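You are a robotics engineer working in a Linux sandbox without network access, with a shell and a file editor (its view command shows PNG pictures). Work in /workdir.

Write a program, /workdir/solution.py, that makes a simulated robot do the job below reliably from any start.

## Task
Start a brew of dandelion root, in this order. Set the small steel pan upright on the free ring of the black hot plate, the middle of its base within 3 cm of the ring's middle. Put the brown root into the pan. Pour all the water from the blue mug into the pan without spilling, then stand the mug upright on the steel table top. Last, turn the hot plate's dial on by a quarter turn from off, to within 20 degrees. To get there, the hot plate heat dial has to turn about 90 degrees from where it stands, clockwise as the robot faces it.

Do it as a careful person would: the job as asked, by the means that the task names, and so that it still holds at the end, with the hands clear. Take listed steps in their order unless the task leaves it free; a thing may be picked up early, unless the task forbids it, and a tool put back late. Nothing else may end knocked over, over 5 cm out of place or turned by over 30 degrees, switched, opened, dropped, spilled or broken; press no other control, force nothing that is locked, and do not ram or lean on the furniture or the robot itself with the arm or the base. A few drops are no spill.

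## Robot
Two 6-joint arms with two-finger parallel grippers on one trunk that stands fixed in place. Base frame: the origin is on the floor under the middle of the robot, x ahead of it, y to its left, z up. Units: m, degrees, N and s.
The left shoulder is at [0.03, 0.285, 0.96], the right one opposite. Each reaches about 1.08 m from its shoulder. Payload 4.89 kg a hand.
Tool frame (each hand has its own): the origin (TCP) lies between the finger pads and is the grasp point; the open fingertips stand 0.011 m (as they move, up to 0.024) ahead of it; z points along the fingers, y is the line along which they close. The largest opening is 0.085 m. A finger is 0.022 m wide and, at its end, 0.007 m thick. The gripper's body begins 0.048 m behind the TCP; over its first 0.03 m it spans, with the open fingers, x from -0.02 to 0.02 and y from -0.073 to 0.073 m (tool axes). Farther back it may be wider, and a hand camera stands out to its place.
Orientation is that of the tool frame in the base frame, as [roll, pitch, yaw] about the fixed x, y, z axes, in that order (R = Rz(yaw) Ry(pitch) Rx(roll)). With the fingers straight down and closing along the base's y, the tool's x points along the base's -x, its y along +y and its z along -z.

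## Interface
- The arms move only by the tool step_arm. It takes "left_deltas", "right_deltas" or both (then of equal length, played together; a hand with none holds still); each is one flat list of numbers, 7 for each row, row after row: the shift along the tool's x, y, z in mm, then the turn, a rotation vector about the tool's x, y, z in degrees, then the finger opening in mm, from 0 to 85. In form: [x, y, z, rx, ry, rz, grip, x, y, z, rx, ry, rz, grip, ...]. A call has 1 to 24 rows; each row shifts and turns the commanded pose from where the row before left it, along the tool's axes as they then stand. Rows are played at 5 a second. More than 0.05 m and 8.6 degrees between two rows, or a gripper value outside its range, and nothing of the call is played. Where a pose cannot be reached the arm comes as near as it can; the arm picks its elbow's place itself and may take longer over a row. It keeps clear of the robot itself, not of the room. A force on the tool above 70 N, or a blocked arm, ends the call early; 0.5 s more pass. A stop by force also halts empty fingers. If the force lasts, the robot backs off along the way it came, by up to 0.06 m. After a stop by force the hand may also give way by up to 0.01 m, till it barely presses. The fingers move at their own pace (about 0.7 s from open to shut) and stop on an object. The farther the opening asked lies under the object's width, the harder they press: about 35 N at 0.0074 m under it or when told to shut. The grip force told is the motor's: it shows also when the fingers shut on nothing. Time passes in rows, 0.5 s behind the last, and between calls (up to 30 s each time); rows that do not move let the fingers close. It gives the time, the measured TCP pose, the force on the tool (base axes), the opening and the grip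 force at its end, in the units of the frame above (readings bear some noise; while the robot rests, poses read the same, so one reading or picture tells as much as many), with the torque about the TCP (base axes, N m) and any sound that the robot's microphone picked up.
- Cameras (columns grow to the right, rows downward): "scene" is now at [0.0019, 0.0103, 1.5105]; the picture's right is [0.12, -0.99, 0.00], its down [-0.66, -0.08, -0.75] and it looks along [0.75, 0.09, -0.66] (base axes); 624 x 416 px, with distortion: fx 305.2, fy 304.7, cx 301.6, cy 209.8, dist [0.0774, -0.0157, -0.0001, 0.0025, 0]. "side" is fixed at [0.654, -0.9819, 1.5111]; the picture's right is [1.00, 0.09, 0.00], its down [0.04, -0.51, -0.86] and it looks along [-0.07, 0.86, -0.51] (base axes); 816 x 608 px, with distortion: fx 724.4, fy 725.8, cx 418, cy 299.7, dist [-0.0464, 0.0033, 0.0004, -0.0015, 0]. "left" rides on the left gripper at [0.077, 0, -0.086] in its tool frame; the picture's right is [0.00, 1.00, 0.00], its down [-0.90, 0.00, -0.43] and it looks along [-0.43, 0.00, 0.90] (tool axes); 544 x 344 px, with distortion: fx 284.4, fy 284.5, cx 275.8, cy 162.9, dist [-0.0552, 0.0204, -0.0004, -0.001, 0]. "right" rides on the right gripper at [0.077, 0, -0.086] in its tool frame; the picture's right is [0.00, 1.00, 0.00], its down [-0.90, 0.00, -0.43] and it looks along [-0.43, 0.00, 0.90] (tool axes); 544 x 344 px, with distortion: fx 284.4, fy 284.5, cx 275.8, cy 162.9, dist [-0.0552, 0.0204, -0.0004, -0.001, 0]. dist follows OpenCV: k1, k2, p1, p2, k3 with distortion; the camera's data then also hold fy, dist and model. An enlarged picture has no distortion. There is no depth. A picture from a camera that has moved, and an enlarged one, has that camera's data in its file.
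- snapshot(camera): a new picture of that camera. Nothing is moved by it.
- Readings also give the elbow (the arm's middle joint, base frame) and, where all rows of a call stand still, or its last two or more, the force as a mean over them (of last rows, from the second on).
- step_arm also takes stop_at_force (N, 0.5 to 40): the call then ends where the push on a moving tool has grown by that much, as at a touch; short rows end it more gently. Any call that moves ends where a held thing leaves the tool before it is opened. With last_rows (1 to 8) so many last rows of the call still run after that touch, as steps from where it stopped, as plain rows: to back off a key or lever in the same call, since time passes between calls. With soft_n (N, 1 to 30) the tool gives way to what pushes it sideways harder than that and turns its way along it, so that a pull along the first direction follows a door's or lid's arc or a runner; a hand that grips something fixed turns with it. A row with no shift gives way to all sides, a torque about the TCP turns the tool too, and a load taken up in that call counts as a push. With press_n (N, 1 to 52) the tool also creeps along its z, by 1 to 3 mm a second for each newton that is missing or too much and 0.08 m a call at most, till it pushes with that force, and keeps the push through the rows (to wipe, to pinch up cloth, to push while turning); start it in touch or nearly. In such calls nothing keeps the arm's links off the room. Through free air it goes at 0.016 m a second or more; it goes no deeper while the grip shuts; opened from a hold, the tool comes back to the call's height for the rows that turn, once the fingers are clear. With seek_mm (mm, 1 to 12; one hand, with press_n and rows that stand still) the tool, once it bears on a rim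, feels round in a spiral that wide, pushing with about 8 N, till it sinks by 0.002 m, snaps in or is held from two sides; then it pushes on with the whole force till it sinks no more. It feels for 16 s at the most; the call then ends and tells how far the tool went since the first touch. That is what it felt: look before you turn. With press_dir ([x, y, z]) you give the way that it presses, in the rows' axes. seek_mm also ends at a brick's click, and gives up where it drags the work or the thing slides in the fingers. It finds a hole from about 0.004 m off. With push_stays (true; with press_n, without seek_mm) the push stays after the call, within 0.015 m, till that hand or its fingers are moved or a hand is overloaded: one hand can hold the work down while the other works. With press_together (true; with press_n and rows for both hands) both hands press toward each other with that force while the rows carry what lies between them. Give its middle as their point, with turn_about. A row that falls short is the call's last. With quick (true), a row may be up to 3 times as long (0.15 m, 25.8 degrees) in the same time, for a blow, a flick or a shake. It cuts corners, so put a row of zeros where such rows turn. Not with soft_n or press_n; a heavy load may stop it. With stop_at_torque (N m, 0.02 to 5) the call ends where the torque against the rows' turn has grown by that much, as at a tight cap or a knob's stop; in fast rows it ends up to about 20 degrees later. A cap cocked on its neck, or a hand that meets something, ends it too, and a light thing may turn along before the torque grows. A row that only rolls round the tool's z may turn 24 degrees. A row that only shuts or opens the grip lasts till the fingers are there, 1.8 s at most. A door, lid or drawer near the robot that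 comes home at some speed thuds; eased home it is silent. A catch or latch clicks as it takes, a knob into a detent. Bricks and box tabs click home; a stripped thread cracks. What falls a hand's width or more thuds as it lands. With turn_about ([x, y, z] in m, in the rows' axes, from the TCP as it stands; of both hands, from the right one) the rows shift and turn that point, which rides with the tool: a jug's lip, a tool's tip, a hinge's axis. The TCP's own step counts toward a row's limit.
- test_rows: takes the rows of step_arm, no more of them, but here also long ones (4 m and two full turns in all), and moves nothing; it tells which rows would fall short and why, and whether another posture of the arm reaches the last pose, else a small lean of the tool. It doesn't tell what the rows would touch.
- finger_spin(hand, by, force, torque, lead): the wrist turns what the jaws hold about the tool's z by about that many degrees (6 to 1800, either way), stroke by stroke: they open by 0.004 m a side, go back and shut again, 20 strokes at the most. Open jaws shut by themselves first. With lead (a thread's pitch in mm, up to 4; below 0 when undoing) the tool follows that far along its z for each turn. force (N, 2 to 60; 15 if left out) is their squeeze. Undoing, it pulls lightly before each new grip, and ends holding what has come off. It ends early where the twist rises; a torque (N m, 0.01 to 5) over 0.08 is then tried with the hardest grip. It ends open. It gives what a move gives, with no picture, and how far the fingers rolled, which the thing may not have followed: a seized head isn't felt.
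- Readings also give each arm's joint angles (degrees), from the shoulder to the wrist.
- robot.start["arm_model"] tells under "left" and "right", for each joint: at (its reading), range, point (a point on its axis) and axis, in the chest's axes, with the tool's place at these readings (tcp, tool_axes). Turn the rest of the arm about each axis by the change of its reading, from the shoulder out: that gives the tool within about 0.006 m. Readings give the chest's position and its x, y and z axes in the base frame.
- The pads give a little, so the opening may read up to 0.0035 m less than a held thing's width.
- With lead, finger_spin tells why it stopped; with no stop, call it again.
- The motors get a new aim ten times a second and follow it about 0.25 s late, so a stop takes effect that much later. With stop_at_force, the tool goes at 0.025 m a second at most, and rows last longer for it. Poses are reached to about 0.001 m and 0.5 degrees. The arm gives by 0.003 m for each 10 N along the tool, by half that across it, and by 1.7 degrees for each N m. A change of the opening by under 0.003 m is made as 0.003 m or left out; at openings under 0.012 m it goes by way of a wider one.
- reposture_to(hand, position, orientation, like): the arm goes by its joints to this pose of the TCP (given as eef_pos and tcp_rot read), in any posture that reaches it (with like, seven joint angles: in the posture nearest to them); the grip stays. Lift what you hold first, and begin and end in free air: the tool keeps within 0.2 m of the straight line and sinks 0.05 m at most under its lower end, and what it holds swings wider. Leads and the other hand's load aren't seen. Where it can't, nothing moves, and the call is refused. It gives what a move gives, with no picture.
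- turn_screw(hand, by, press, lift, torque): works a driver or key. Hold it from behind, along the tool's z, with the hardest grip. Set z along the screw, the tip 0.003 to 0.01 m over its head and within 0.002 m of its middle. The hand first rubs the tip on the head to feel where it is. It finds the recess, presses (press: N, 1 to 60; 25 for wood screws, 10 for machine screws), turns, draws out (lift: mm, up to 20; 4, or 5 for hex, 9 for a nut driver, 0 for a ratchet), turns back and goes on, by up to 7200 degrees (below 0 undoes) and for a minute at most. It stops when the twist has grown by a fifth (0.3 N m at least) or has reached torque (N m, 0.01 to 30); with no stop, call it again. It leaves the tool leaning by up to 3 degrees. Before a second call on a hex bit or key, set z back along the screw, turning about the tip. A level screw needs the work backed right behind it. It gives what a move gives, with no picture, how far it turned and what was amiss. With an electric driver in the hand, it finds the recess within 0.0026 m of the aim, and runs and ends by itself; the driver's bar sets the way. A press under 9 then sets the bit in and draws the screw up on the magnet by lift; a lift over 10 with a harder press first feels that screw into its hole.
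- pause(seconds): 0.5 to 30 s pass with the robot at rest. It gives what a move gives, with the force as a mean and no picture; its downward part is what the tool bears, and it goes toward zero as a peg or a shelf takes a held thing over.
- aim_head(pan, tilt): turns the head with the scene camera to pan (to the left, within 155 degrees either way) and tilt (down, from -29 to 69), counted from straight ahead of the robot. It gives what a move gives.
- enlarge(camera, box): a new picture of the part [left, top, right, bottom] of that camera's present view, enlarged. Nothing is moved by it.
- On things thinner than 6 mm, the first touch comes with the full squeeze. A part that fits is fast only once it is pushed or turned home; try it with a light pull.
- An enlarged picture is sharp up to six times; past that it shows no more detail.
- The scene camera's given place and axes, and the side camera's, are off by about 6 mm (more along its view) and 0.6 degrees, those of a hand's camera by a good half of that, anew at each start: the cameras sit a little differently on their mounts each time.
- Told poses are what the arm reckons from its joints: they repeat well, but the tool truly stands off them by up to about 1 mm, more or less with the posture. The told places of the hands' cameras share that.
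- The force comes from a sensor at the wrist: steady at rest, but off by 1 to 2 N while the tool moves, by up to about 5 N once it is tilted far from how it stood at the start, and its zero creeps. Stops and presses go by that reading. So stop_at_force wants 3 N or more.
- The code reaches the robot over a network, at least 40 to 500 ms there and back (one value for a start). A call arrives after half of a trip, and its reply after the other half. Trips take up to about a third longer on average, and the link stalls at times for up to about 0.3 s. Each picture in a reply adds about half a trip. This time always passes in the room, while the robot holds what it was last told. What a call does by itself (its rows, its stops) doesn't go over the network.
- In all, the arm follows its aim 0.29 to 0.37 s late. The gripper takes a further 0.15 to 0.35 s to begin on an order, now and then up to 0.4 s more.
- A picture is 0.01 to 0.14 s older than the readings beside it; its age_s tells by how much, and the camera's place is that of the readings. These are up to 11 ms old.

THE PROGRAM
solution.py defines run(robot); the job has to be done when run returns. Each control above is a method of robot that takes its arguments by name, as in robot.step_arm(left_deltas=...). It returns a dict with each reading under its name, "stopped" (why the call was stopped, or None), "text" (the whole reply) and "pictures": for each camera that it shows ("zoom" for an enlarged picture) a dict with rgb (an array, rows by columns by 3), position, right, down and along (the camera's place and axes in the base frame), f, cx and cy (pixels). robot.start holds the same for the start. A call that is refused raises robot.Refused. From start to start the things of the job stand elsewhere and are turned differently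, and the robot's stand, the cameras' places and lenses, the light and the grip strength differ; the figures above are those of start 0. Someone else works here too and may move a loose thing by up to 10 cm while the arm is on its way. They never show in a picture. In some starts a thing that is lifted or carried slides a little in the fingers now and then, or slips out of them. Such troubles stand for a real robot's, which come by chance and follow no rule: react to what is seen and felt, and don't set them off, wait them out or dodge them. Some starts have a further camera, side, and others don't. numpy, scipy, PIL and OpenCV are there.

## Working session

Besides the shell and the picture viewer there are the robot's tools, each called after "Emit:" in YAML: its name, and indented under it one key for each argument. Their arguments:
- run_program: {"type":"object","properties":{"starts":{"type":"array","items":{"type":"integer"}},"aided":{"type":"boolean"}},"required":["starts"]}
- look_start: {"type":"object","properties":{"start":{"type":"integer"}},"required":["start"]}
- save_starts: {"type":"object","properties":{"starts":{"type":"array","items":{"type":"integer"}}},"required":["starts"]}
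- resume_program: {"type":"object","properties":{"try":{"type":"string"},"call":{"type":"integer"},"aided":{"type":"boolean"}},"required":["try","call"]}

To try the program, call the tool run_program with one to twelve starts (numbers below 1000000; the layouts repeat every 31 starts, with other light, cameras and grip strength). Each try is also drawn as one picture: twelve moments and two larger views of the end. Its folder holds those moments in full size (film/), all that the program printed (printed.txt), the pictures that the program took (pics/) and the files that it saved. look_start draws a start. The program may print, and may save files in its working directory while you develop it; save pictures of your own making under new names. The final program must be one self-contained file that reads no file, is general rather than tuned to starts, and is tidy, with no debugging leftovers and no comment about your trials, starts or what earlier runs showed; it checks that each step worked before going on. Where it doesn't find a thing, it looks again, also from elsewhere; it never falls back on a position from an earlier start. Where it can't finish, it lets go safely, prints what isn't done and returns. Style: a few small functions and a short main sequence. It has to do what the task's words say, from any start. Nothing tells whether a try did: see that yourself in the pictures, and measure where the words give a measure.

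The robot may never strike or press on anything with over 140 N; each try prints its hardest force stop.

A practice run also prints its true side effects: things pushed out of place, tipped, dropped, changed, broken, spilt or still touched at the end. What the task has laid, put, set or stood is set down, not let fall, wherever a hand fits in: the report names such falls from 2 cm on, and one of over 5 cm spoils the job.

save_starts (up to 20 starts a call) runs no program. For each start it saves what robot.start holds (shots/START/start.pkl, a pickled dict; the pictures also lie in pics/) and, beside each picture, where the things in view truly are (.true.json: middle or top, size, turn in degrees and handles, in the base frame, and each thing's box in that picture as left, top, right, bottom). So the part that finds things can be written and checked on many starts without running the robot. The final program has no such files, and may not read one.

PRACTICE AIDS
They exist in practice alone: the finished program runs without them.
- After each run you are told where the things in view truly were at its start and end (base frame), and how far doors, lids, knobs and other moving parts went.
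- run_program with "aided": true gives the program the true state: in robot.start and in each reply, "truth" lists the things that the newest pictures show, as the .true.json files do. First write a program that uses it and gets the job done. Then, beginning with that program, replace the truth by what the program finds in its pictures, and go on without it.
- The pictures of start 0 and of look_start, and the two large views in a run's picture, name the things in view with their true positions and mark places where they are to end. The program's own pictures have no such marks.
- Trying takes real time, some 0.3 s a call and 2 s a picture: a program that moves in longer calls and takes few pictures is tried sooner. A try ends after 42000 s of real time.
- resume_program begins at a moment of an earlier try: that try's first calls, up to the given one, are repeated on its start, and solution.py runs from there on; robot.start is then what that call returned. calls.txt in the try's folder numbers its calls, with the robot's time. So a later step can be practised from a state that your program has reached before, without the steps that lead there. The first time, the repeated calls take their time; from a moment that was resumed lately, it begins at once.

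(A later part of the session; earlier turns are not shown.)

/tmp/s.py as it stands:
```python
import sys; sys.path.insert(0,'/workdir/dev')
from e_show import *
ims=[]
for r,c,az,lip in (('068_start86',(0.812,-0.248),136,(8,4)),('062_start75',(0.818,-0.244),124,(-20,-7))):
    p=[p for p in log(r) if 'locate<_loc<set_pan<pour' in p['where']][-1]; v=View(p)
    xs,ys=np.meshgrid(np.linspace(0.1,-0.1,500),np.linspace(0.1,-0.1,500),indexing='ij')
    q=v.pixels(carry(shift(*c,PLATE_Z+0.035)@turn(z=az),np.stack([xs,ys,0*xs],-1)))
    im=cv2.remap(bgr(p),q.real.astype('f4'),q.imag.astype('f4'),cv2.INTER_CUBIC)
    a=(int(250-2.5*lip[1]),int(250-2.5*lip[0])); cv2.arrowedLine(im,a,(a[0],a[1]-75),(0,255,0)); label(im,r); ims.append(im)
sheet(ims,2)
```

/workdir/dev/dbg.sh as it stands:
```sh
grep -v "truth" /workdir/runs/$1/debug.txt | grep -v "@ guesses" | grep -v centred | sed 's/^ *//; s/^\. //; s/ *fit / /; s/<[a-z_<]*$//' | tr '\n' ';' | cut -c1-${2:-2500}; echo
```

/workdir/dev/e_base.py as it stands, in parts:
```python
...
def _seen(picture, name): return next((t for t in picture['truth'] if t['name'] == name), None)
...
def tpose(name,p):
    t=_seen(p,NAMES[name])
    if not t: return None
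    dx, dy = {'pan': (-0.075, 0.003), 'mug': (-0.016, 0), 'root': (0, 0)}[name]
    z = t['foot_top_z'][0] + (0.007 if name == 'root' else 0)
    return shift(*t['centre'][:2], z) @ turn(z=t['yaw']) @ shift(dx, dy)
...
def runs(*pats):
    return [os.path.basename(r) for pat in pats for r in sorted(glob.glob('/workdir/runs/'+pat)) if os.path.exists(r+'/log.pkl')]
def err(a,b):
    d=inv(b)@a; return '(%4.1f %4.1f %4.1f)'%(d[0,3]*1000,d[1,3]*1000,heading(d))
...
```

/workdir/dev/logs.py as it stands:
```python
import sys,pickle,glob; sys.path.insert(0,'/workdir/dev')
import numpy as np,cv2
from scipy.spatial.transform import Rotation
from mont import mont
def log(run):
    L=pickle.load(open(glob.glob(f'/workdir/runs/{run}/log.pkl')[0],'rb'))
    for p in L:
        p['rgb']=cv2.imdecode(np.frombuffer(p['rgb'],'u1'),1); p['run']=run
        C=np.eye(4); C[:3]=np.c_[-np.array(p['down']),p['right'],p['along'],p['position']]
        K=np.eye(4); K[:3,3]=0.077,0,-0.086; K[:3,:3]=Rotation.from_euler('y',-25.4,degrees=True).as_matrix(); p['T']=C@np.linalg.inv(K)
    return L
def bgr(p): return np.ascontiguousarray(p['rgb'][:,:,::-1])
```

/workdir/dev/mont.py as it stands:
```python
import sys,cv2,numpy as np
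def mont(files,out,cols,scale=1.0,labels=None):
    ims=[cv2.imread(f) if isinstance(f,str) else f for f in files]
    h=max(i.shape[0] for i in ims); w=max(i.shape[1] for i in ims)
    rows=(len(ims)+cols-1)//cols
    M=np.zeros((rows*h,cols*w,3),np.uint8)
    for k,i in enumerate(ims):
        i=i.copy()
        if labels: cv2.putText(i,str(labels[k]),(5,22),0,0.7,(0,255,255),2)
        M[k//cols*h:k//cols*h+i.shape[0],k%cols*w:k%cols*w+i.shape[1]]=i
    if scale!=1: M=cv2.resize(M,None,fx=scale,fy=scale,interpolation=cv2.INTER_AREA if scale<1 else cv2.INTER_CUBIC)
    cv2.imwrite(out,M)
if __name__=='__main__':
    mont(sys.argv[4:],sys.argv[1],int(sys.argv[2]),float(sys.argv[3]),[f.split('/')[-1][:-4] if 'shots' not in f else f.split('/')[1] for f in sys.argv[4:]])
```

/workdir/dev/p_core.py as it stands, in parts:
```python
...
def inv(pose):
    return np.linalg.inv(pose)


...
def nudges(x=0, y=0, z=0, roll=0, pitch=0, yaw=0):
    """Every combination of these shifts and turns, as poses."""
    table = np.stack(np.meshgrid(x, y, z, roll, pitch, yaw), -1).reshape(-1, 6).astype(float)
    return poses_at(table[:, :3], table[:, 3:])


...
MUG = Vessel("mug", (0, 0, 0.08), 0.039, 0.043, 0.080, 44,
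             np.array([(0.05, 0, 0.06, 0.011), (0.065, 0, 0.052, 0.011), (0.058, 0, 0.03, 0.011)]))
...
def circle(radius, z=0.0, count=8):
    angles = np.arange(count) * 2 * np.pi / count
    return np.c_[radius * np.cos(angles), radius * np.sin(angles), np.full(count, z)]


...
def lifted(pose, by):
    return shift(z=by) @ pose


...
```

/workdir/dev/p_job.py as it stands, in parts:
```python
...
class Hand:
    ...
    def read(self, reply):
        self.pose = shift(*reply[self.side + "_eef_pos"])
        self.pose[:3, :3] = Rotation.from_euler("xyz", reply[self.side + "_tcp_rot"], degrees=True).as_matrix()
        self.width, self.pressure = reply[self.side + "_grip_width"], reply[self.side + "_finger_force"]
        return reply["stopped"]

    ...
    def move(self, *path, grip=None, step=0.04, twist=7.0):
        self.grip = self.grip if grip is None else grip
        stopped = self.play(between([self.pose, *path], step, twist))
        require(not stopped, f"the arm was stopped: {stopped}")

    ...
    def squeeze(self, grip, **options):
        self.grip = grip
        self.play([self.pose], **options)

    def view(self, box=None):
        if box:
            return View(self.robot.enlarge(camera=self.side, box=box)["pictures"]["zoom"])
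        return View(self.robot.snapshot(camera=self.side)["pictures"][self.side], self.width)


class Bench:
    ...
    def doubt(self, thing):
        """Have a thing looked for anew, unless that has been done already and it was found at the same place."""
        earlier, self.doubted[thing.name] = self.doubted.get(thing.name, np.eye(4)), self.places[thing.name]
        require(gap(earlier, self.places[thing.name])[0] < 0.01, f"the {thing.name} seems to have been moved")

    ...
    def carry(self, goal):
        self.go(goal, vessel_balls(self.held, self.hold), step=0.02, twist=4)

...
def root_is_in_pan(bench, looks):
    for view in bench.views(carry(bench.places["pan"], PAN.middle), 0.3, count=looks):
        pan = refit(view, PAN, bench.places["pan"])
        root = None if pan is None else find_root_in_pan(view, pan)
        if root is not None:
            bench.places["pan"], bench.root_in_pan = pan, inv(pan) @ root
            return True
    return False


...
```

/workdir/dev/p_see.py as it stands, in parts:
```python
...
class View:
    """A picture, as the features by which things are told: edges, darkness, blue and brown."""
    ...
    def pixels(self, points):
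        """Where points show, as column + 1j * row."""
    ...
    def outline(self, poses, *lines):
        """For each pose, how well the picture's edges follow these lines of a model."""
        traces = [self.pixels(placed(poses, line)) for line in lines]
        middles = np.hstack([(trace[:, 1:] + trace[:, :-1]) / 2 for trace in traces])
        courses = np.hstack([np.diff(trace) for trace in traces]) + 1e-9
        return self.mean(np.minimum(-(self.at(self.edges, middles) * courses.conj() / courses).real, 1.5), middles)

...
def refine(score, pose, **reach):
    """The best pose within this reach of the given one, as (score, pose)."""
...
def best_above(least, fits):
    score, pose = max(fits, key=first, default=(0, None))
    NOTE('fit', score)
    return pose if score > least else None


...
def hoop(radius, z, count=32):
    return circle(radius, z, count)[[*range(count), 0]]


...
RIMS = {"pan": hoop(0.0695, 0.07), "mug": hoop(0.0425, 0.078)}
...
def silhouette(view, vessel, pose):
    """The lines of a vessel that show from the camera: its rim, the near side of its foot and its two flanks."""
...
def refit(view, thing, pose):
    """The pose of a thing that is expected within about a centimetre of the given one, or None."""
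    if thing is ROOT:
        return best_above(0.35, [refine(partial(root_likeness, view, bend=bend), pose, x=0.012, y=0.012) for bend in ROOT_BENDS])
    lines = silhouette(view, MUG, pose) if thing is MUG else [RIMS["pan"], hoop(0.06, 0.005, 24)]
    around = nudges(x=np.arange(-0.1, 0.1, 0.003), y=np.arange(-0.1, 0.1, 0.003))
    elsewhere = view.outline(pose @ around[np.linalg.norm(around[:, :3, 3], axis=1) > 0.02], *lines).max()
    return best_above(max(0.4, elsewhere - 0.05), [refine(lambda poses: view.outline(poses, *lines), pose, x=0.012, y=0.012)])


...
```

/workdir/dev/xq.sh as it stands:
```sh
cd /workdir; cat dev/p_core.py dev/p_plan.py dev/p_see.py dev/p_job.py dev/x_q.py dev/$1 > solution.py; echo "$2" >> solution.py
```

```bash
cd /workdir && ls runs/112_start105 runs/112_start105/film; cat runs/112_start105/printed.txt; cat runs/112_start105/*.txt | grep -i -n "broke" ; sh dev/dbg.sh 112_start119 5000
```

```text
runs/112_start105:
calls.txt
debug.txt
film
film.png
log.pkl
pics
printed.txt
solution.py

runs/112_start105/film:
00_0s.png
01_15s.png
02_36s.png
03_53s.png
04_75s.png
05_86s.png
06_107s.png
07_127s.png
08_151s.png
09_170s.png
10_202s.png
11_216s.png
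 1.13 @ find_plate; 1.2 @ find_plate;pan 0.74 0.95 0.09 @ locate;= pan 0.135 0.243 0.900 180 err -16 -6 0; 0.63 @ confirm;pinched 0.0092 26.3 @ pinch;stood at [-0.0002 -0.0006  0.0002] 0.0076 @ stand;pan 1.0 0.53 0.026 @ locate;= pan -0.007 0.003 0.965 -108 err -1 -5 -2;pan 1.08 0.61 0.0241 @ locate;= pan -0.007 0.003 0.965 -108 err -1 -5 -2; 0.82 @ root_is_in_pan; 0.0 @ find_root_in_pan;mug 1.32 1.3 0.35 @ locate;= mug -0.184 0.364 0.900 110 err 4 7 1; 1.21 @ locate;= root -0.248 0.020 0.907 -75 err -2 -5 -0; 1.03 @ confirm;root touch -0.0018 tilt 0.0 @ take_root;root grip 0.0104 8.0 6.8 @ take_root; 0.63 @ confirm;laid [-0.0001 -0.0001 -0.0006] 0.0104 8.4 @ add_root; 0.82 @ root_is_in_pan; 1.04 @ find_root_in_pan;pan 1.06 0.51 0.008 @ locate;= pan -0.008 -0.000 0.965 -104 err 8 -2 -0;mug 1.27 1.17 0.38 @ locate;= mug -0.179 0.355 0.900 110 err -6 5 1;pour plan 0.73 @ take_mug; 0.51 @ confirm;the mug seems to have been moved. I'll try again.;pan 0.93 0.6 0.0256 @ locate;= pan -0.011 0.010 0.965 -104 err -2 -7 -0;mug 1.35 1.18 0.35 @ locate;= mug -0.184 0.366 0.900 110 err 6 6 1;pour plan 0.68 @ take_mug; 0.49 @ confirm;the mug seems to have been moved. I'll try again.;pan 1.0 0.41 0.0135 @ locate;= pan -0.007 -0.000 0.965 -106 err 7 -1 -2;mug 1.22 1.21 0.38 @ locate;= mug -0.177 0.354 0.900 110 err -7 4 1;pour plan 0.72 @ take_mug; 0.48 @ confirm;the mug seems to have been moved. I'll try again.;pan 1.04 0.47 0.0212 @ locate;= pan -0.009 0.009 0.965 -104 err -2 -6 -0;mug 1.31 1.16 0.36 @ locate;= mug -0.184 0.366 0.900 110 err 6 6 1;pour plan 0.68 @ take_mug; 0.5 @ confirm;the mug seems to have been moved. I'll try again.;pan 1.03 0.39 0.0091 @ locate;= pan -0.007 -0.000 0.965 -106 err 7 -1 -2;mug 1.25 1.09 0.37 @ locate;= mug -0.178 0.356 0.900 110 err -6 4 1;pour plan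 0.72 @ take_mug; 0.59 @ confirm;the mug seems to have been moved.;Stopping, as that went wrong too often.;Not done: pour the water; stand the mug on the table; turn the dial.;calls 96 clock 225.3;
```

```bash
cd /workdir && ls runs | wc -l; grep -il "broken" runs/*/*.txt runs/*/*.json 2>/dev/null | head -50; ls runs/112_start110; cat dev/e_base.py
```

```text
213
calls.txt
debug.txt
film
film.png
log.pkl
pics
printed.txt
solution.py
import sys,time,os,glob; sys.path.insert(0,'/workdir/dev')
exec(''.join(open('/workdir/dev/%s.py'%p).read() for p in('p_core','p_plan','p_see')))
from logs import log,bgr
import pickle
def NOTE(*a): pass
def heading(p): return bearing(p[:3,0])
def _seen(picture, name): return next((t for t in picture['truth'] if t['name'] == name), None)
NAMES = {'pan': 'milk pan', 'mug': 'enamel mug', 'root': 'dandelion root'}
def tpose(name,p):
    t=_seen(p,NAMES[name])
    if not t: return None
    dx, dy = {'pan': (-0.075, 0.003), 'mug': (-0.016, 0), 'root': (0, 0)}[name]
    z = t['foot_top_z'][0] + (0.007 if name == 'root' else 0)
    return shift(*t['centre'][:2], z) @ turn(z=t['yaw']) @ shift(dx, dy)
def tplate(L):
    for p in L:
      for t in p['truth']:
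        if t['name'] == 'hot plate heat dial':
            return shift(*t['centre'][:2]) @ turn(z=round(np.degrees(np.arctan2(-t['axis'][1], -t['axis'][0])))) @ shift(0.196, 0.08)
def runs(*pats):
    return [os.path.basename(r) for pat in pats for r in sorted(glob.glob('/workdir/runs/'+pat)) if os.path.exists(r+'/log.pkl')]
def err(a,b):
    d=inv(b)@a; return '(%4.1f %4.1f %4.1f)'%(d[0,3]*1000,d[1,3]*1000,heading(d))
def draw(im,view,pose,*lines,col=(0,255,0),k=1):
    for l in lines:
        for q in view.pixels(carry(pose,l)): cv2.circle(im,(int((q.real+.5)*k),int((q.imag+.5)*k)),1,col,-1)
```

```bash
cd /workdir && cat dev/e_c2.py; cat dev/logs.py; cat dev/e_conf.py
```

```text
from e_show import *
from e_base import _seen
ims=[]
for r in runs(*sys.argv[1:]):
  for p in log(r):
    if 'confirm<add_root' in p['where'] and _seen(p,'milk pan'):
        v=View(p,p['width']); P=tpose('pan',p); lines=[RIMS['pan'],hoop(0.06,0.005,24)]
        s,_=refine(lambda q:v.outline(q,*lines),P,x=0.012,y=0.012); a=np.arange(-0.1,0.1,0.003); Q=P@nudges(x=a,y=a); sc=v.outline(Q,*lines)
        far=np.linalg.norm(Q[:,:2,3]-P[:2,3],axis=1)>0.02
        print('%s %.2f/%.2f'%(r[9:],s,sc[far].max()),end=' | ')
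        if s<sc[far].max()+0.1:
            im=p['rgb'][:,:,::-1].copy()
            for pose,c in ((P,(0,255,0)),(Q[far][sc[far].argmax()],(0,0,255))):
                for l in lines:
                    for q in v.pixels(carry(pose,l)): cv2.circle(im,(int(q.real),int(q.imag)),1,c,-1)
            ims.append(im)
if ims: cv2.imwrite('/workdir/dev/m1.jpg',np.hstack(ims[:2]))
import sys,pickle,glob; sys.path.insert(0,'/workdir/dev')
import numpy as np,cv2
from scipy.spatial.transform import Rotation
from mont import mont
def log(run):
    L=pickle.load(open(glob.glob(f'/workdir/runs/{run}/log.pkl')[0],'rb'))
    for p in L:
        p['rgb']=cv2.imdecode(np.frombuffer(p['rgb'],'u1'),1); p['run']=run
        C=np.eye(4); C[:3]=np.c_[-np.array(p['down']),p['right'],p['along'],p['position']]
        K=np.eye(4); K[:3,3]=0.077,0,-0.086; K[:3,:3]=Rotation.from_euler('y',-25.4,degrees=True).as_matrix(); p['T']=C@np.linalg.inv(K)
    return L
def bgr(p): return np.ascontiguousarray(p['rgb'][:,:,::-1])
from e_show import *
S={}; wide=np.arange(-0.102,0.103,0.003); G=nudges(x=wide,y=wide); D=np.linalg.norm(G[:,:3,3],axis=1)
for r in runs(*sys.argv[1:]):
  for p in log(r):
    k=next((k for k in('confirm<add_root','root_is_in_pan','confirm<pinch<move_vessel<set','confirm<pinch<take_mug') if k in p['where']),None)
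    if k:
        ves=MUG if 'mug' in k else PAN
        v=View(p,p['width']); t=tpose(ves.name,p)
        if t is None or np.hypot(*carry(inv(t),v.eye)[:2])>0.3: continue
        row=[]; sil=silhouette(v,ves,t)
        for lines in [sil]+[[RIMS[ves.name],hoop(rr*ves.wall/0.065,0.005,24)] for rr in (0.058,0.060)]+[sil[:2]+[hoop(0.059*ves.wall/0.065,0.005,24)]]:
            f=lambda poses:v.outline(poses,*lines)
            s,P=refine(f,t,x=0.012,y=0.012)
            row+=[s,s-f(P@G)[D>0.02].max()]
        S.setdefault(k,[]).append(row)
for k,a in S.items():
    a=np.array(a); print(k,len(a)); print(np.percentile(a,[0,3,10,50],axis=0).round(2))
```

```bash
cd /workdir && cat > dev/e_c3.py <<'E'
from e_show import *
from e_base import _seen
ims=[]
for r in runs(*sys.argv[1:]):
  for p in log(r):
    if 'confirm<pinch<take_mug' in p['where'] and _seen(p,'enamel mug'):
        v=View(p,p['width']); P=tpose('mug',p); lines=silhouette(v,MUG,P)
        s,B=refine(lambda q:v.outline(q,*lines),P,x=0.016,y=0.016); a=np.arange(-0.1,0.1,0.003); Q=P@nudges(x=a,y=a); sc=v.outline(Q,*lines)
        far=np.linalg.norm(Q[:,:2,3]-P[:2,3],axis=1)>0.02
        print('%s %.2f/%.2f'%(r[9:],s,sc[far].max()),err(B,P),end=' | ')
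        if s<sc[far].max()+0.1:
            im=p['rgb'][:,:,::-1].copy()
            for pose,c in ((B,(0,255,0)),(Q[far][sc[far].argmax()],(0,0,255))):
                for l in lines:
                    for q in v.pixels(carry(pose,l)): cv2.circle(im,(int(q.real),int(q.imag)),1,c,-1)
            ims.append(im)
if ims: cv2.imwrite('/workdir/dev/m1.jpg',np.hstack(ims[:2]))
E
cd dev && python e_c3.py '112*' '094*'
```

```text
103 0.88/0.38 ( 1.3  4.7  0.0) | 105 0.84/0.43 ( 4.7  6.3  0.0) | 110 1.02/0.32 ( 5.4 -2.7  0.0) | 112 0.79/0.43 (-5.3  7.3 -0.0) | 113 0.79/0.45 ( 3.0  2.0  0.0) | 114 0.99/0.32 (-0.3  5.3 -0.0) | 115 0.99/0.36 (-2.0 -5.4  0.0) | 116 1.20/0.37 ( 3.3 -1.0  0.0) | 117 0.98/0.48 ( 3.4 -4.6  0.0) | 118 0.73/0.47 (-2.7 11.4  0.0) | 119 0.61/0.66 (10.3  0.3  0.0) | 119 0.60/0.57 (-11.0 -16.4  0.0) | 119 0.64/0.64 (18.0 -0.3  0.0) | 119 0.49/0.52 ( 0.0 -8.6  0.0) | 119 0.62/0.71 (12.3  0.4  0.0) | 120 1.23/0.28 (-4.0 -1.3  0.0) | 102 1.22/0.28 ( 3.3  6.3  0.0) | 103 0.90/0.34 ( 1.7  3.6  0.0) | 104 0.80/0.44 (-6.3 -8.7  0.0) | 105 0.80/0.39 ( 7.3  1.0  0.0) | 106 1.05/0.38 ( 5.4  1.0  0.0) | 107 0.98/0.27 (-2.0 -3.0 -0.0) | 108 1.00/0.34 ( 2.3 -0.7 -0.0) | 109 0.97/0.35 ( 5.0  3.6 -0.0) | 110 1.01/0.47 ( 6.0 -2.0  0.0) | 111 1.01/0.35 ( 8.7  2.0  0.0) | 90 1.10/0.34 (-5.7  1.7  0.0) | 98 0.99/0.33 (-1.6 -0.3  0.0) | 
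```

View /workdir/dev/m1.jpg

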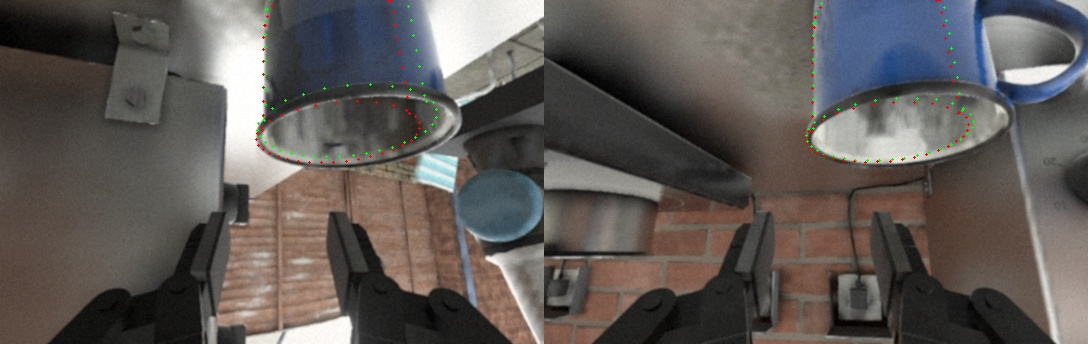

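```bash
cd /workdir && cat > dev/e_c3.py <<'E'
from e_show import *
from e_base import _seen
ims=[]
for r in runs(*sys.argv[1:]):
  for p in log(r):
    if 'confirm<pinch<take_mug' in p['where'] and _seen(p,'enamel mug'):
        v=View(p,p['width']); P=tpose('mug',p); lines=silhouette(v,MUG,P)
        s,B=refine(lambda q:v.outline(q,*lines),P,x=0.012,y=0.012,z=0.008); a=np.arange(-0.1,0.1,0.003); Q=P@nudges(x=a,y=a); sc=v.outline(Q,*lines)
        far=np.linalg.norm(Q[:,:2,3]-P[:2,3],axis=1)>0.02
        print('%s %.2f/%.2f'%(r[9:],s,sc[far].max()),((inv(p['T'])[:3,:3]@(B-P)[:3,3])*1000).round(0),round((B-P)[2,3]*1000),end=' | ')
        if '119' in r:
            im=p['rgb'][:,:,::-1].copy()
            for pose,c in ((B,(0,255,0)),):
                for l in lines:
                    for q in v.pixels(carry(pose,l)): cv2.circle(im,(int(q.real),int(q.imag)),1,c,-1)
            ims.append(im)
if ims: cv2.imwrite('/workdir/dev/m1.jpg',np.hstack(ims[:2]))
E
cd dev && python e_c3.py '112*' '094*'
```

```text
103 1.16/0.38 [ 3.  0. -8.] 4 | 105 1.19/0.43 [ 1. -1. -8.] 5 | 110 1.18/0.32 [ 1. -5. -5.] 3 | 112 1.12/0.43 [  1.   2. -10.] 6 | 113 1.13/0.45 [  6.  -4. -12.] 5 | 114 1.14/0.32 [ 1.  1. -4.] 2 | 115 1.08/0.36 [ 0. -0. -2.] 1 | 116 1.22/0.37 [-2. -1.  2.] 0 | 117 1.11/0.48 [-2. -5.  0.] 2 | 118 1.08/0.47 [-0. -2. -8.] 5 | 119 1.07/0.66 [-7.  1. -8.] 10 | 119 1.09/0.57 [-7.  2. -3.] 7 | 119 1.08/0.64 [-7.  1. -8.] 10 | 119 1.08/0.52 [-7.  2. -4.] 8 | 119 1.06/0.71 [-7.  0. -7.] 10 | 120 1.05/0.28 [-0. -1. -1.] 1 | 102 1.24/0.28 [ 5. -0. -5.] 0 | 103 1.16/0.34 [ 3.  0. -8.] 4 | 104 1.13/0.44 [-0. -2. -7.] 5 | 105 1.24/0.39 [ 1.  3. -7.] 4 | 106 1.11/0.38 [  6.   2. -10.] 2 | 107 0.99/0.27 [-0.  4.  0.] 0 | 108 1.10/0.34 [ 1. -2.  1.] -1 | 109 1.05/0.35 [ 0. -7.  2.]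 -1 | 110 1.19/0.47 [ 1. -5. -4.] 2 | 111 1.06/0.35 [ 7. -5. -8.] 2 | 90 1.06/0.34 [-8. -0. 12.] -2 | 98 1.12/0.33 [ 4. -0. -1.] -2 | 
```

View /workdir/dev/m1.jpg

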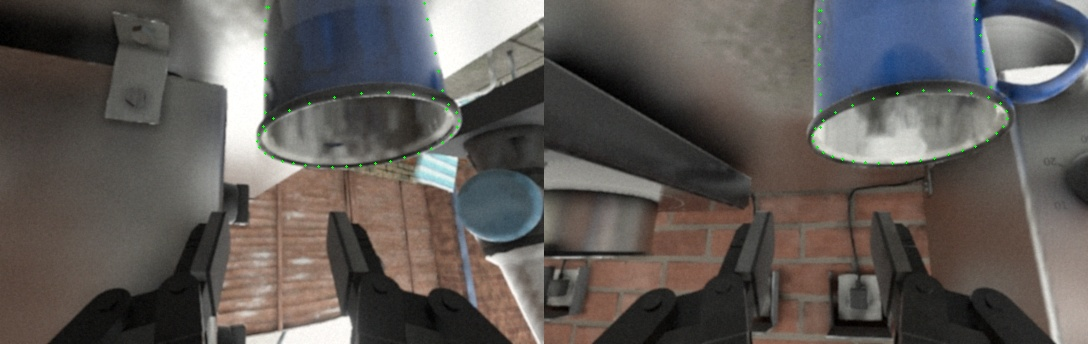

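```bash
cd /workdir && cat > dev/e_c4.py <<'E'
from e_show import *
from e_base import _seen
for key in ('confirm<pinch<move_vessel<set_pan','confirm<add_root','root_is_in_pan'):
  rows=[]
  for r in runs(*sys.argv[1:]):
    for p in log(r):
      if key in p['where'] and _seen(p,'milk pan'):
        v=View(p,p['width']); P=tpose('pan',p); lines=[RIMS["pan"], hoop(0.06, 0.005, 24)]
        f=lambda q:v.outline(q,*lines)
        s0,B0=refine(f,P,x=0.012,y=0.012); s,B=refine(f,P,x=0.012,y=0.012,z=0.008); a=np.arange(-0.1,0.1,0.003); Q=P@nudges(x=a,y=a); sc=f(Q)
        far=np.linalg.norm(Q[:,:2,3]-P[:2,3],axis=1)>0.02
        rows.append((s0,s,sc[far].max(),s0-sc[far].max(),s-sc[far].max(),np.hypot(*(B0-P)[:2,3])*1000,np.hypot(*(B-P)[:2,3])*1000,(B-P)[2,3]*1000))
  print(key,len(rows)); print(np.percentile(rows,[0,5,50,95,100],axis=0).round(2))
E
cd dev && python e_c4.py '112*' '094*' '079*'; cd ..; grep -v "@ guesses" runs/112_start112/debug.txt | head -40 | cut -c1-150;  grep -v "@ guesses" runs/112_start113/debug.txt | head -14 | cut -c1-150
```

```text
confirm<pinch<move_vessel<set_pan 44
[[  0.4    0.43   0.26  -0.03   0.15   0.34   0.34 -10.64]
 [  0.51   0.66   0.28   0.12   0.3    1.11   1.43  -8.22]
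 [  0.69   0.86   0.33   0.33   0.52   6.1    4.41   1.1 ]
 [  0.88   0.96   0.46   0.54   0.65  14.66  11.96   6.35]
 [  0.9    1.09   0.56   0.58   0.73  14.93  14.5    7.32]]
confirm<add_root 38
[[ 0.46  0.45  0.25  0.   -0.02  1.27  0.79 -7.82]
 [ 0.51  0.57  0.29  0.06  0.09  1.79  1.   -7.18]
 [ 0.74  0.82  0.37  0.37  0.45  4.78  3.77  0.66]
 [ 0.83  0.94  0.56  0.49  0.63  9.79  7.99  7.09]
 [ 0.92  1.01  0.6   0.57  0.68 17.31  8.58  9.68]]
root_is_in_pan 74
[[ 0.69  0.78  0.28  0.19  0.36  0.91  0.48 -7.86]
 [ 0.79  0.84  0.33  0.28  0.38  1.24  0.96 -4.55]
 [ 0.9   0.97  0.5   0.42  0.49  3.79  3.28  4.41]
 [ 1.02  1.07  0.59  0.56  0.61  7.06  7.49  8.22]
 [ 1.07  1.09  0.63  0.62  0.65  7.84  8.58 10.64]]
  . fit 1.21 @ find_plate<find_plate
  . fit 1.32 @ find_plate<find_plate
  . pan 1.02 1.19 -0.012 @ locate<_loc<set_pan
  = pan 0.124 0.276 0.900 180 err -0 0 0
  . fit 0.62 @ confirm<pinch<move_vessel
      truth milk pan (0.868, 0.041, 0.95, 179, 1) at play<squeeze<pinch<move_vessel<set_pan
  . pinched 0.0099 29.4 @ pinch<move_vessel<set_pan
      truth milk pan (0.877, 0.047, 0.949, 173, 13) at play<move<pinch<move_vessel<set_pan
      truth milk pan (0.779, -0.3, 1.069, -126, 13) at play<move<go<carry<stand<move_vessel<set_pan
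      truth milk pan (0.777, -0.299, 1.01, -126, 13) at play<feel<stand<move_vessel<set_pan
  . stood at [0.0007 0.0005 0.0205] 0.0077 @ stand<move_vessel<set_pan
      truth milk pan (0.786, -0.29, 1.014, -126, 0) at play<squeeze<stand<move_vessel<set_pan
  . pan 1.09 0.59 0.0396 @ locate<_loc<move_vessel
  = pan 0.015 0.018 0.965 -126 err -1 -2 -0
the pan stands off the ring. I'll try again.
  . pan 1.16 0.64 0.019 @ locate<_loc<set_pan
  = pan 0.015 0.016 0.965 -126 err 0 -1 -0
      truth milk pan (0.758, -0.245, 1.014, -126, 0) at play<move<go<pinch<move_vessel<set_pan
  . fit 0.22 @ confirm<pinch<move_vessel
the pan seems to have been moved. I'll try again.
  . pan 1.1 0.46 0.0108 @ locate<_loc<set_pan
  = pan -0.011 0.059 0.965 -126 err 1 2 -0
  . fit 0.64 @ confirm<pinch<move_vessel
      truth milk pan (0.759, -0.251, 1.014, -125, 0) at play<squeeze<pinch<move_vessel<set_pan
  . pinched 0.007 28.7 @ pinch<move_vessel<set_pan
      truth milk pan (0.759, -0.249, 1.047, -126, 2) at play<move<pinch<move_vessel<set_pan
      truth milk pan (0.778, -0.309, 1.099, -120, 3) at play<move<go<carry<stand<move_vessel<set_pan
      truth milk pan (0.778, -0.309, 1.02, -120, 3) at play<feel<stand<move_vessel<set_pan
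  . stood at [0.0003 0.0009 0.001 ] 0.0064 @ stand<move_vessel<set_pan
      truth milk pan (0.778, -0.31, 1.014, -119, 0) at play<squeeze<stand<move_vessel<set_pan
  . pan 1.31 0.5 0.06 @ locate<_loc<move_vessel
  = pan 0.004 0.003 0.965 -120 err -3 3 -1
  . pan 1.26 0.5 0.06 @ locate<_loc<set_pan
  = pan 0.004 0.003 0.965 -120 err -4 3 -1
  . fit 0.97 @ root_is_in_pan<add_root
  . fit 0.0378 @ find_root_in_pan<root_is_in_pan<add_root
  . mug 1.36 1.45 0.33 @ locate<_loc<add_root
  = mug -0.208 0.538 0.900 -108 err 3 -1 -0
  . fit 1.0 @ locate<_loc<add_root
  = root -0.174 0.231 0.907 -34 err 4 0 0
  . fit 1.27 @ find_plate<find_plate
  . fit 1.28 @ find_plate<find_plate
  . pan 0.87 0.97 0.08 @ locate<_loc<set_pan
  = pan 0.110 0.256 0.900 180 err -3 4 0
      truth milk pan (0.798, 0.023, 0.949, -178, 0) at play<move<go<pinch<move_vessel<set_pan
  . fit 0.16 @ confirm<pinch<move_vessel
the pan seems to have been moved. I'll try again.
  . pan 1.02 0.48 -0.0056 @ locate<_loc<set_pan
  = pan 0.059 0.232 0.900 -174 err 2 -5 4
  . fit 0.66 @ confirm<pinch<move_vessel
      truth milk pan (0.808, 0.017, 0.952, -175, 1) at play<squeeze<pinch<move_vessel<set_pan
  . pinched 0.0091 37.7 @ pinch<move_vessel<set_pan
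      truth milk pan (0.807, 0.019, 0.978, -177, 1) at play<move<pinch<move_vessel<set_pan
      truth milk pan (0.767, -0.266, 1.096, -123, 1) at play<move<go<carry<stand<move_vessel<set_pan
```

```bash
cd /workdir && python - <<'E'
import re
s=open('dev/p_see.py').read()
s=s.replace("""    return best_above(max(0.4, elsewhere - 0.05), [refine(lambda poses: view.outline(poses, *lines), pose, x=0.012, y=0.012)])""",
"""    fit = refine(lambda poses: view.outline(poses, *lines), pose, x=0.012, y=0.012, z=0.008)  # z takes up the camera's error
    return best_above(max(0.4, elsewhere - 0.05), [fit])""")
open('dev/p_see.py','w').write(s)
s=open('dev/p_job.py').read()
s=s.replace("""bench.places["pan"], bench.root_in_pan = pan, inv(pan) @ root""","""bench.root_in_pan = inv(pan) @ root""")
s=s.replace("""[0] < 0.01, f"the {thing.name} seems""","""[0] < 0.02, f"the {thing.name} seems""")
open('dev/p_job.py','w').write(s)
E
for s in 105 110; do grep -n "" runs/112_start$s/calls.txt | cut -c1-110 | sed -n '28,62p'; grep "dandelion" runs/112_start$s/debug.txt; done; cat dev/x_root.py | head -40
```

```text
28:28 63.3 s step_arm
29:29 63.5 s snapshot
30:30 67.0 s step_arm
31:31 67.2 s snapshot
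32:32 71.7 s step_arm
33:33 71.9 s snapshot
34:34 75.1 s step_arm
35:35 75.3 s snapshot
36:36 80.3 s step_arm
37:37 80.5 s snapshot
38:38 81.7 s step_arm
39:39 84.1 s step_arm
40:40 85.7 s step_arm
41:41 86.7 s step_arm
42:42 89.0 s step_arm
43:43 90.4 s step_arm
44:44 95.1 s step_arm
45:45 95.3 s snapshot
46:46 97.1 s step_arm
47:47 99.5 s step_arm
48:48 101.3 s step_arm
49:49 103.3 s step_arm
50:50 106.7 s step_arm
51:51 106.9 s snapshot
52:52 108.5 s step_arm
53:53 108.7 s snapshot
54:54 112.1 s step_arm
55:55 112.3 s snapshot
56:56 118.9 s step_arm
57:57 119.0 s snapshot
58:58 120.2 s step_arm
59:59 123.3 s step_arm
60:60 124.9 s step_arm
61:61 126.7 s step_arm
62:62 132.5 s step_arm
      truth dandelion root (0.59, -0.144, 0.908, 88, 5) at play<squeeze<take_root<add_root
      truth dandelion root (0.589, -0.144, 0.937, 88, 6) at play<move<take_root<add_root
      truth dandelion root (0.838, -0.14, 1.097, 144, 39) at play<move<go<add_root
      truth dandelion root (0.84, -0.141, 1.042, 144, 40) at play<move<add_root
      truth dandelion root (0.84, -0.14, 1.014, 144, 40) at play<feel<add_root
      truth dandelion root (0.834, -0.148, 1.007, 142, 89) at play<move<pour_water
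      truth dandelion root (0.828, -0.145, 1.005, 140, 87) at pour_water
28:28 60.4 s snapshot
29:29 61.9 s step_arm
30:30 62.0 s snapshot
31:31 66.4 s step_arm
32:32 66.5 s snapshot
33:33 71.6 s step_arm
34:34 71.8 s snapshot
35:35 82.8 s step_arm
36:36 85.3 s step_arm
37:37 85.5 s snapshot
38:38 86.5 s step_arm
39:39 88.9 s step_arm
40:40 90.5 s step_arm
41:41 91.5 s step_arm
42:42 93.5 s step_arm
43:43 95.1 s step_arm
44:44 100.7 s step_arm
45:45 102.7 s step_arm
46:46 102.8 s snapshot
47:47 104.6 s step_arm
48:48 107.0 s step_arm
49:49 108.4 s step_arm
50:50 110.4 s step_arm
51:51 114.7 s step_arm
52:52 114.8 s snapshot
53:53 116.3 s step_arm
54:54 116.4 s snapshot
55:55 120.6 s step_arm
56:56 120.7 s snapshot
57:57 128.5 s step_arm
58:58 129.5 s step_arm
59:59 129.6 s snapshot
60:60 130.8 s step_arm
61:61 133.6 s step_arm
62:62 135.1 s step_arm
      truth dandelion root (0.604, -0.06, 0.908, -86, 1) at play<squeeze<take_root<add_root
      truth dandelion root (0.604, -0.06, 0.938, -86, 1) at play<move<take_root<add_root
      truth dandelion root (0.835, -0.15, 1.098, 163, 33) at play<move<go<add_root
      truth dandelion root (0.877, -0.196, 1.097, 130, 33) at play<move<go<add_root
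      truth dandelion root (0.878, -0.194, 1.043, 130, 32) at play<move<add_root
      truth dandelion root (0.878, -0.195, 1.012, 130, 31) at play<feel<add_root

def NOTE(*a): pass
def run(robot):
    hand=Hand(robot,'right'); root=shift(0.564,-0.027,0.907)@turn(z=-95)
    hand.move(lifted(hand.pose,0.03),grip=35)
    for along,asks in ((0.005,(7.0,)),(0.015,(7.8,7)),(0.025,(8.6,7)),(0.035,(9.5,7)),(0.045,(10.3,7)),(-0.01,(5.5,)),(0.035,(5,3,0))):
        g=root@shift(along,0.0,0.0015-0.007)@aim(180,0)@shift(z=-0.024)
        hand.move(lifted(g,0.02),grip=35); hand.feel(lifted(g,-0.008),3); hand.move(lifted(hand.pose,0.003))
        for o in asks:
            hand.squeeze(o); print(along,o,hand.width,hand.pressure,end=' | '); hand.squeeze(35)
        print(round(hand.pose[2,3]-g[2,3],4))
        hand.move(lifted(g,0.02),grip=35)
```

```bash
cd /workdir && cat > dev/x_g.sh <<'E'
cd /workdir
python - "$@" <<'P'
import sys
src=open('dev/p_core.py').read()+'\n\n'+open('dev/p_job.py').read().split('class Bench')[0]
src+='''
def run(robot):
    hands=[Hand(robot,s) for s in ('left','right')]
    hand=min(hands,key=lambda h:h.pose[2,3]); hand.grip=26
    P=hand.pose; out=[]
    for ask in (%s,):
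        hand.squeeze(ask); out.append('ask %%s w %%.1f F %%.1f'%%(ask,hand.width*1000,hand.pressure))
    hand.move(lifted(P,0.03),step=0.01); out.append('up %%.1f %%.1f'%%(hand.width*1000,hand.pressure))
    for k in range(3):
        hand.read(robot.pause(seconds=1)); out.append('%%.1f %%.1f'%%(hand.width*1000,hand.pressure))
    hand.move(P,step=0.01); hand.squeeze(26); hand.move(lifted(P,0.05))
    print(' | '.join(out))
'''%sys.argv[1]
open('solution.py','w').write(src)
P
E
sh dev/x_g.sh 0; for s in 103 117; do grep -n "" runs/112_start$s/calls.txt | cut -d: -f2 | sed -n '28,52p' | tr '\n' ';'; echo; done
```

```text
28 56.3 s snapshot;29 60.7 s step_arm;30 60.9 s snapshot;31 66.4 s step_arm;32 66.6 s snapshot;33 70.1 s step_arm;34 70.2 s snapshot;35 79.7 s step_arm;36 79.9 s snapshot;37 81.0 s step_arm;38 83.3 s step_arm;39 84.9 s step_arm;40 85.8 s step_arm;41 87.8 s step_arm;42 89.2 s step_arm;43 94.9 s step_arm;44 95.1 s snapshot;45 96.8 s step_arm;46 99.1 s step_arm;47 100.5 s step_arm;48 102.4 s step_arm;49 106.8 s step_arm;50 106.9 s snapshot;51 108.4 s step_arm;52 108.5 s snapshot;
28 56.6 s snapshot;29 61.8 s step_arm;30 62.2 s snapshot;31 67.2 s step_arm;32 67.4 s snapshot;33 70.4 s step_arm;34 70.6 s snapshot;35 81.8 s step_arm;36 85.7 s step_arm;37 86.0 s snapshot;38 87.2 s step_arm;39 89.6 s step_arm;40 91.3 s step_arm;41 92.3 s step_arm;42 93.8 s step_arm;43 95.5 s step_arm;44 100.8 s step_arm;45 101.1 s snapshot;46 102.9 s step_arm;47 105.3 s step_arm;48 107.2 s step_arm;49 109.2 s step_arm;50 112.4 s step_arm;51 112.7 s snapshot;52 114.5 s step_arm;
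```

Emit:
resume_program:
  try: "112_start103"
  call: 40

```text
start 103: the program ran to its end; ended at 98 s after 8 calls; force stops 0; side effects: none; picture: runs/113_start103/film.png
truly, at the start (base frame, m): milk pan middle [0.887, 0.096, 0.949], turned 180.0 degrees; hot plate top [0.865, -0.25, 0.965], turned -90.0 degrees; dandelion root middle [0.654, -0.039, 0.908], turned -135.0 degrees; enamel mug middle [0.657, 0.141, 0.94], turned -71.0 degrees; cooking table top top [0.874, 0.1, 0.9], turned -90.0 degrees; hot plate heat dial middle [0.669, -0.33, 0.937], turned to 210.0 degrees (shut 210.0, open 0.0); mini oven temperature dial middle [0.733, 0.219, 1.092], turned to -0.0 degrees (shut 0.0, open 270.0); mini oven timer dial middle [0.733, 0.219, 0.994], turned to -0.0 degrees (shut 0.0, open 270.0)
truly, at the end (base frame, m): milk pan middle [0.865, -0.178, 1.014], turned 92.0 degrees; hot plate top [0.865, -0.25, 0.965], turned -90.0 degrees; dandelion root middle [0.653, -0.039, 0.908], turned -137.0 degrees; pan top [0.864, -0.253, 0.97], turned 92.0 degrees; enamel mug middle [0.657, 0.141, 0.94], turned -71.0 degrees; cooking table top top [0.874, 0.1, 0.9], turned -90.0 degrees; hot plate heat dial middle [0.669, -0.33, 0.937], turned to 210.0 degrees (shut 210.0, open 0.0); mini oven timer dial middle [0.733, 0.219, 0.994], turned to -0.0 degrees (shut 0.0, open 270.0); hot plate middle [0.845, -0.25, 0.932], turned -90.0 degrees; mini oven temperature dial middle [0.733, 0.219, 1.092], turned to -0.0 degrees (shut 0.0, open 270.0)
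truly, parts that move: hot plate heat dial turns from 210 (shut) to 0 (open) degrees: 210 at the start, 210 to 210 on the way, 210 at the end; mini oven temperature dial turns from 0 (shut) to 270 (open) degrees: -0 at the start, -0 to -0 on the way, -0 at the end; mini oven timer dial turns from 0 (shut) to 270 (open) degrees: -0 at the start, -0 to -0 on the way, -0 at the end; mini oven door turns from 0 (shut) to 88 (open) degrees: -0 at the start, -0 to -0 on the way, -0 at the end
ask 0 w 9.5 F 21.7 | up 9.5 21.6 | 9.5 21.8 | 9.5 21.8 | 9.5 21.3
```

```bash
cd /workdir && sh dev/x_g.sh 6.8
```

```text
(no output)
```

Emit:
resume_program:
  try: "112_start110"
  call: 41

```text
start 110: the program ran to its end; ended at 104 s after 8 calls; force stops 0; side effects: none; picture: runs/114_start110/film.png
truly, at the start (base frame, m): milk pan middle [0.907, 0.086, 0.949], turned 180.0 degrees; hot plate top [0.865, -0.2, 0.965], turned -90.0 degrees; dandelion root middle [0.599, -0.06, 0.908], turned -85.0 degrees; enamel mug middle [0.648, 0.373, 0.94], turned 8.0 degrees; cooking table top top [0.874, 0.15, 0.9], turned -90.0 degrees; hot plate heat dial middle [0.669, -0.28, 0.937], turned to 210.0 degrees (shut 210.0, open 0.0)
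truly, at the end (base frame, m): milk pan middle [0.861, -0.133, 1.014], turned 91.0 degrees; hot plate top [0.865, -0.2, 0.965], turned -90.0 degrees; dandelion root middle [0.604, -0.06, 0.908], turned -86.0 degrees; pan top [0.859, -0.208, 0.97], turned 91.0 degrees; enamel mug middle [0.648, 0.373, 0.94], turned 8.0 degrees; cooking table top top [0.874, 0.15, 0.9], turned -90.0 degrees; hot plate heat dial middle [0.669, -0.28, 0.937], turned to 210.0 degrees (shut 210.0, open 0.0); hot plate middle [0.845, -0.2, 0.932], turned -90.0 degrees; mini oven timer dial middle [0.733, 0.268, 0.994], turned to -0.0 degrees (shut 0.0, open 270.0); mini oven temperature dial middle [0.733, 0.268, 1.092], turned to -0.0 degrees (shut 0.0, open 270.0)
truly, parts that move: hot plate heat dial turns from 210 (shut) to 0 (open) degrees: 210 at the start, 210 to 210 on the way, 210 at the end; mini oven temperature dial turns from 0 (shut) to 270 (open) degrees: -0 at the start, -0 to -0 on the way, -0 at the end; mini oven timer dial turns from 0 (shut) to 270 (open) degrees: -0 at the start, -0 to -0 on the way, -0 at the end; mini oven door turns from 0 (shut) to 88 (open) degrees: -0 at the start, -0 to -0 on the way, -0 at the end
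ask 6.8 w 9.7 F 18.5 | up 9.7 19.0 | 9.7 19.5 | 9.7 19.3 | 9.7 19.1
```

```bash
cd /workdir && printf 'def run(robot):\n    pass\n' > solution.py
```

```text
(no output)
```

Emit:
resume_program:
  try: "112_start110"
  call: 47

```text
start 110: the program ran to its end; ended at 105 s after 0 calls; force stops 0; side effects: root broken; root is still touched; picture: runs/115_start110/film.png
truly, at the start (base frame, m): milk pan middle [0.907, 0.086, 0.949], turned 180.0 degrees; hot plate top [0.865, -0.2, 0.965], turned -90.0 degrees; dandelion root middle [0.599, -0.06, 0.908], turned -85.0 degrees; enamel mug middle [0.648, 0.373, 0.94], turned 8.0 degrees; cooking table top top [0.874, 0.15, 0.9], turned -90.0 degrees; hot plate heat dial middle [0.669, -0.28, 0.937], turned to 210.0 degrees (shut 210.0, open 0.0)
truly, at the end (base frame, m): milk pan middle [0.861, -0.13, 1.014], turned 90.0 degrees; hot plate top [0.865, -0.2, 0.965], turned -90.0 degrees; dandelion root middle [0.878, -0.194, 1.043], turned 130.0 degrees; pan top [0.857, -0.205, 0.97], turned 90.0 degrees; enamel mug middle [0.648, 0.373, 0.94], turned 8.0 degrees; cooking table top top [0.874, 0.15, 0.9], turned -90.0 degrees; hot plate heat dial middle [0.669, -0.28, 0.937], turned to 210.0 degrees (shut 210.0, open 0.0); hot plate middle [0.845, -0.2, 0.932], turned -90.0 degrees; hot plate cord middle [1.131, -0.136, 0.952]; hot plate plug middle [1.188, -0.12, 1.12], turned -90.0 degrees; mini oven plug middle [1.188, 0.11, 1.12], turned -90.0 degrees
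truly, parts that move: hot plate heat dial turns from 210 (shut) to 0 (open) degrees: 210 at the start, 210 to 210 on the way, 210 at the end; mini oven timer dial turns from 0 (shut) to 270 (open) degrees: -0 at the start, -0 to -0 on the way, -0 at the end; mini oven temperature dial turns from 0 (shut) to 270 (open) degrees: -0 at the start, -0 to -0 on the way, -0 at the end
```

Emit:
resume_program:
  try: "112_start105"
  call: 46

```text
start 105: the program ran to its end; ended at 97 s after 0 calls; force stops 0; side effects: root broken; root is still touched; picture: runs/116_start105/film.png
truly, at the start (base frame, m): milk pan middle [0.806, 0.16, 0.949], turned 180.0 degrees; hot plate top [0.815, -0.15, 0.965], turned -90.0 degrees; dandelion root middle [0.586, -0.144, 0.908], turned 85.0 degrees; enamel mug middle [0.583, 0.103, 0.94], turned 0.0 degrees; cooking table top top [0.824, 0.2, 0.9], turned -90.0 degrees; hot plate heat dial middle [0.619, -0.23, 0.937], turned to 210.0 degrees (shut 210.0, open 0.0); mini oven temperature dial middle [0.683, 0.318, 1.092], turned to -0.0 degrees (shut 0.0, open 270.0); mini oven timer dial middle [0.683, 0.318, 0.994], turned to -0.0 degrees (shut 0.0, open 270.0)
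truly, at the end (base frame, m): milk pan middle [0.815, -0.077, 1.014], turned 92.0 degrees; hot plate top [0.815, -0.15, 0.965], turned -90.0 degrees; dandelion root middle [0.84, -0.141, 1.042], turned 144.0 degrees; pan top [0.814, -0.152, 0.97], turned 92.0 degrees; enamel mug middle [0.583, 0.103, 0.94], turned 0.0 degrees; cooking table top top [0.824, 0.2, 0.9], turned -90.0 degrees; hot plate heat dial middle [0.619, -0.23, 0.937], turned to 210.0 degrees (shut 210.0, open 0.0); hot plate middle [0.795, -0.15, 0.932], turned -90.0 degrees; hot plate cord middle [1.081, -0.086, 0.952]; hot plate plug middle [1.138, -0.07, 1.12], turned -90.0 degrees; mini oven plug middle [1.138, 0.16, 1.12], turned -90.0 degrees
truly, parts that move: hot plate heat dial turns from 210 (shut) to 0 (open) degrees: 210 at the start, 210 to 210 on the way, 210 at the end; mini oven temperature dial turns from 0 (shut) to 270 (open) degrees: -0 at the start, -0 to -0 on the way, -0 at the end; mini oven timer dial turns from 0 (shut) to 270 (open) degrees: -0 at the start, -0 to -0 on the way, -0 at the end
```

Emit:
resume_program:
  try: "112_start110"
  call: 43

```text
start 110: the program ran to its end; ended at 95 s after 0 calls; force stops 0; side effects: root is still touched; picture: runs/117_start110/film.png
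truly, at the start (base frame, m): milk pan middle [0.907, 0.086, 0.949], turned 180.0 degrees; hot plate top [0.865, -0.2, 0.965], turned -90.0 degrees; dandelion root middle [0.599, -0.06, 0.908], turned -85.0 degrees; enamel mug middle [0.648, 0.373, 0.94], turned 8.0 degrees; cooking table top top [0.874, 0.15, 0.9], turned -90.0 degrees; hot plate heat dial middle [0.669, -0.28, 0.937], turned to 210.0 degrees (shut 210.0, open 0.0)
truly, at the end (base frame, m): milk pan middle [0.861, -0.133, 1.014], turned 91.0 degrees; dandelion root middle [0.604, -0.06, 0.939], turned -86.0 degrees; enamel mug middle [0.648, 0.373, 0.94], turned 8.0 degrees; cooking table top top [0.874, 0.15, 0.9], turned -90.0 degrees; hot plate heat dial middle [0.669, -0.28, 0.937], turned to 210.0 degrees (shut 210.0, open 0.0); hot plate middle [0.845, -0.2, 0.932], turned -90.0 degrees; mini oven timer dial middle [0.733, 0.268, 0.994], turned to -0.0 degrees (shut 0.0, open 270.0); mini oven temperature dial middle [0.733, 0.268, 1.092], turned to -0.0 degrees (shut 0.0, open 270.0)
truly, parts that move: hot plate heat dial turns from 210 (shut) to 0 (open) degrees: 210 at the start, 210 to 210 on the way, 210 at the end; mini oven timer dial turns from 0 (shut) to 270 (open) degrees: -0 at the start, -0 to -0 on the way, -0 at the end; mini oven temperature dial turns from 0 (shut) to 270 (open) degrees: -0 at the start, -0 to -0 on the way, -0 at the end
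```

Emit:
resume_program:
  try: "112_start105"
  call: 42

```text
start 105: the program ran to its end; ended at 89 s after 0 calls; force stops 0; side effects: root broken; root is still touched; picture: runs/118_start105/film.png
truly, at the start (base frame, m): milk pan middle [0.806, 0.16, 0.949], turned 180.0 degrees; hot plate top [0.815, -0.15, 0.965], turned -90.0 degrees; dandelion root middle [0.586, -0.144, 0.908], turned 85.0 degrees; enamel mug middle [0.583, 0.103, 0.94], turned 0.0 degrees; cooking table top top [0.824, 0.2, 0.9], turned -90.0 degrees; hot plate heat dial middle [0.619, -0.23, 0.937], turned to 210.0 degrees (shut 210.0, open 0.0); mini oven temperature dial middle [0.683, 0.318, 1.092], turned to -0.0 degrees (shut 0.0, open 270.0); mini oven timer dial middle [0.683, 0.318, 0.994], turned to -0.0 degrees (shut 0.0, open 270.0)
truly, at the end (base frame, m): milk pan middle [0.815, -0.077, 1.014], turned 92.0 degrees; hot plate top [0.815, -0.15, 0.965], turned -90.0 degrees; dandelion root middle [0.59, -0.144, 0.908], turned 88.0 degrees; pan top [0.814, -0.152, 0.97], turned 92.0 degrees; enamel mug middle [0.583, 0.103, 0.94], turned 0.0 degrees; cooking table top top [0.824, 0.2, 0.9], turned -90.0 degrees; hot plate heat dial middle [0.619, -0.23, 0.937], turned to 210.0 degrees (shut 210.0, open 0.0); hot plate middle [0.795, -0.15, 0.932], turned -90.0 degrees
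truly, parts that move: hot plate heat dial turns from 210 (shut) to 0 (open) degrees: 210 at the start, 210 to 210 on the way, 210 at the end; mini oven temperature dial turns from 0 (shut) to 270 (open) degrees: -0 at the start, -0 to -0 on the way, -0 at the end; mini oven timer dial turns from 0 (shut) to 270 (open) degrees: -0 at the start, -0 to -0 on the way, -0 at the end
```

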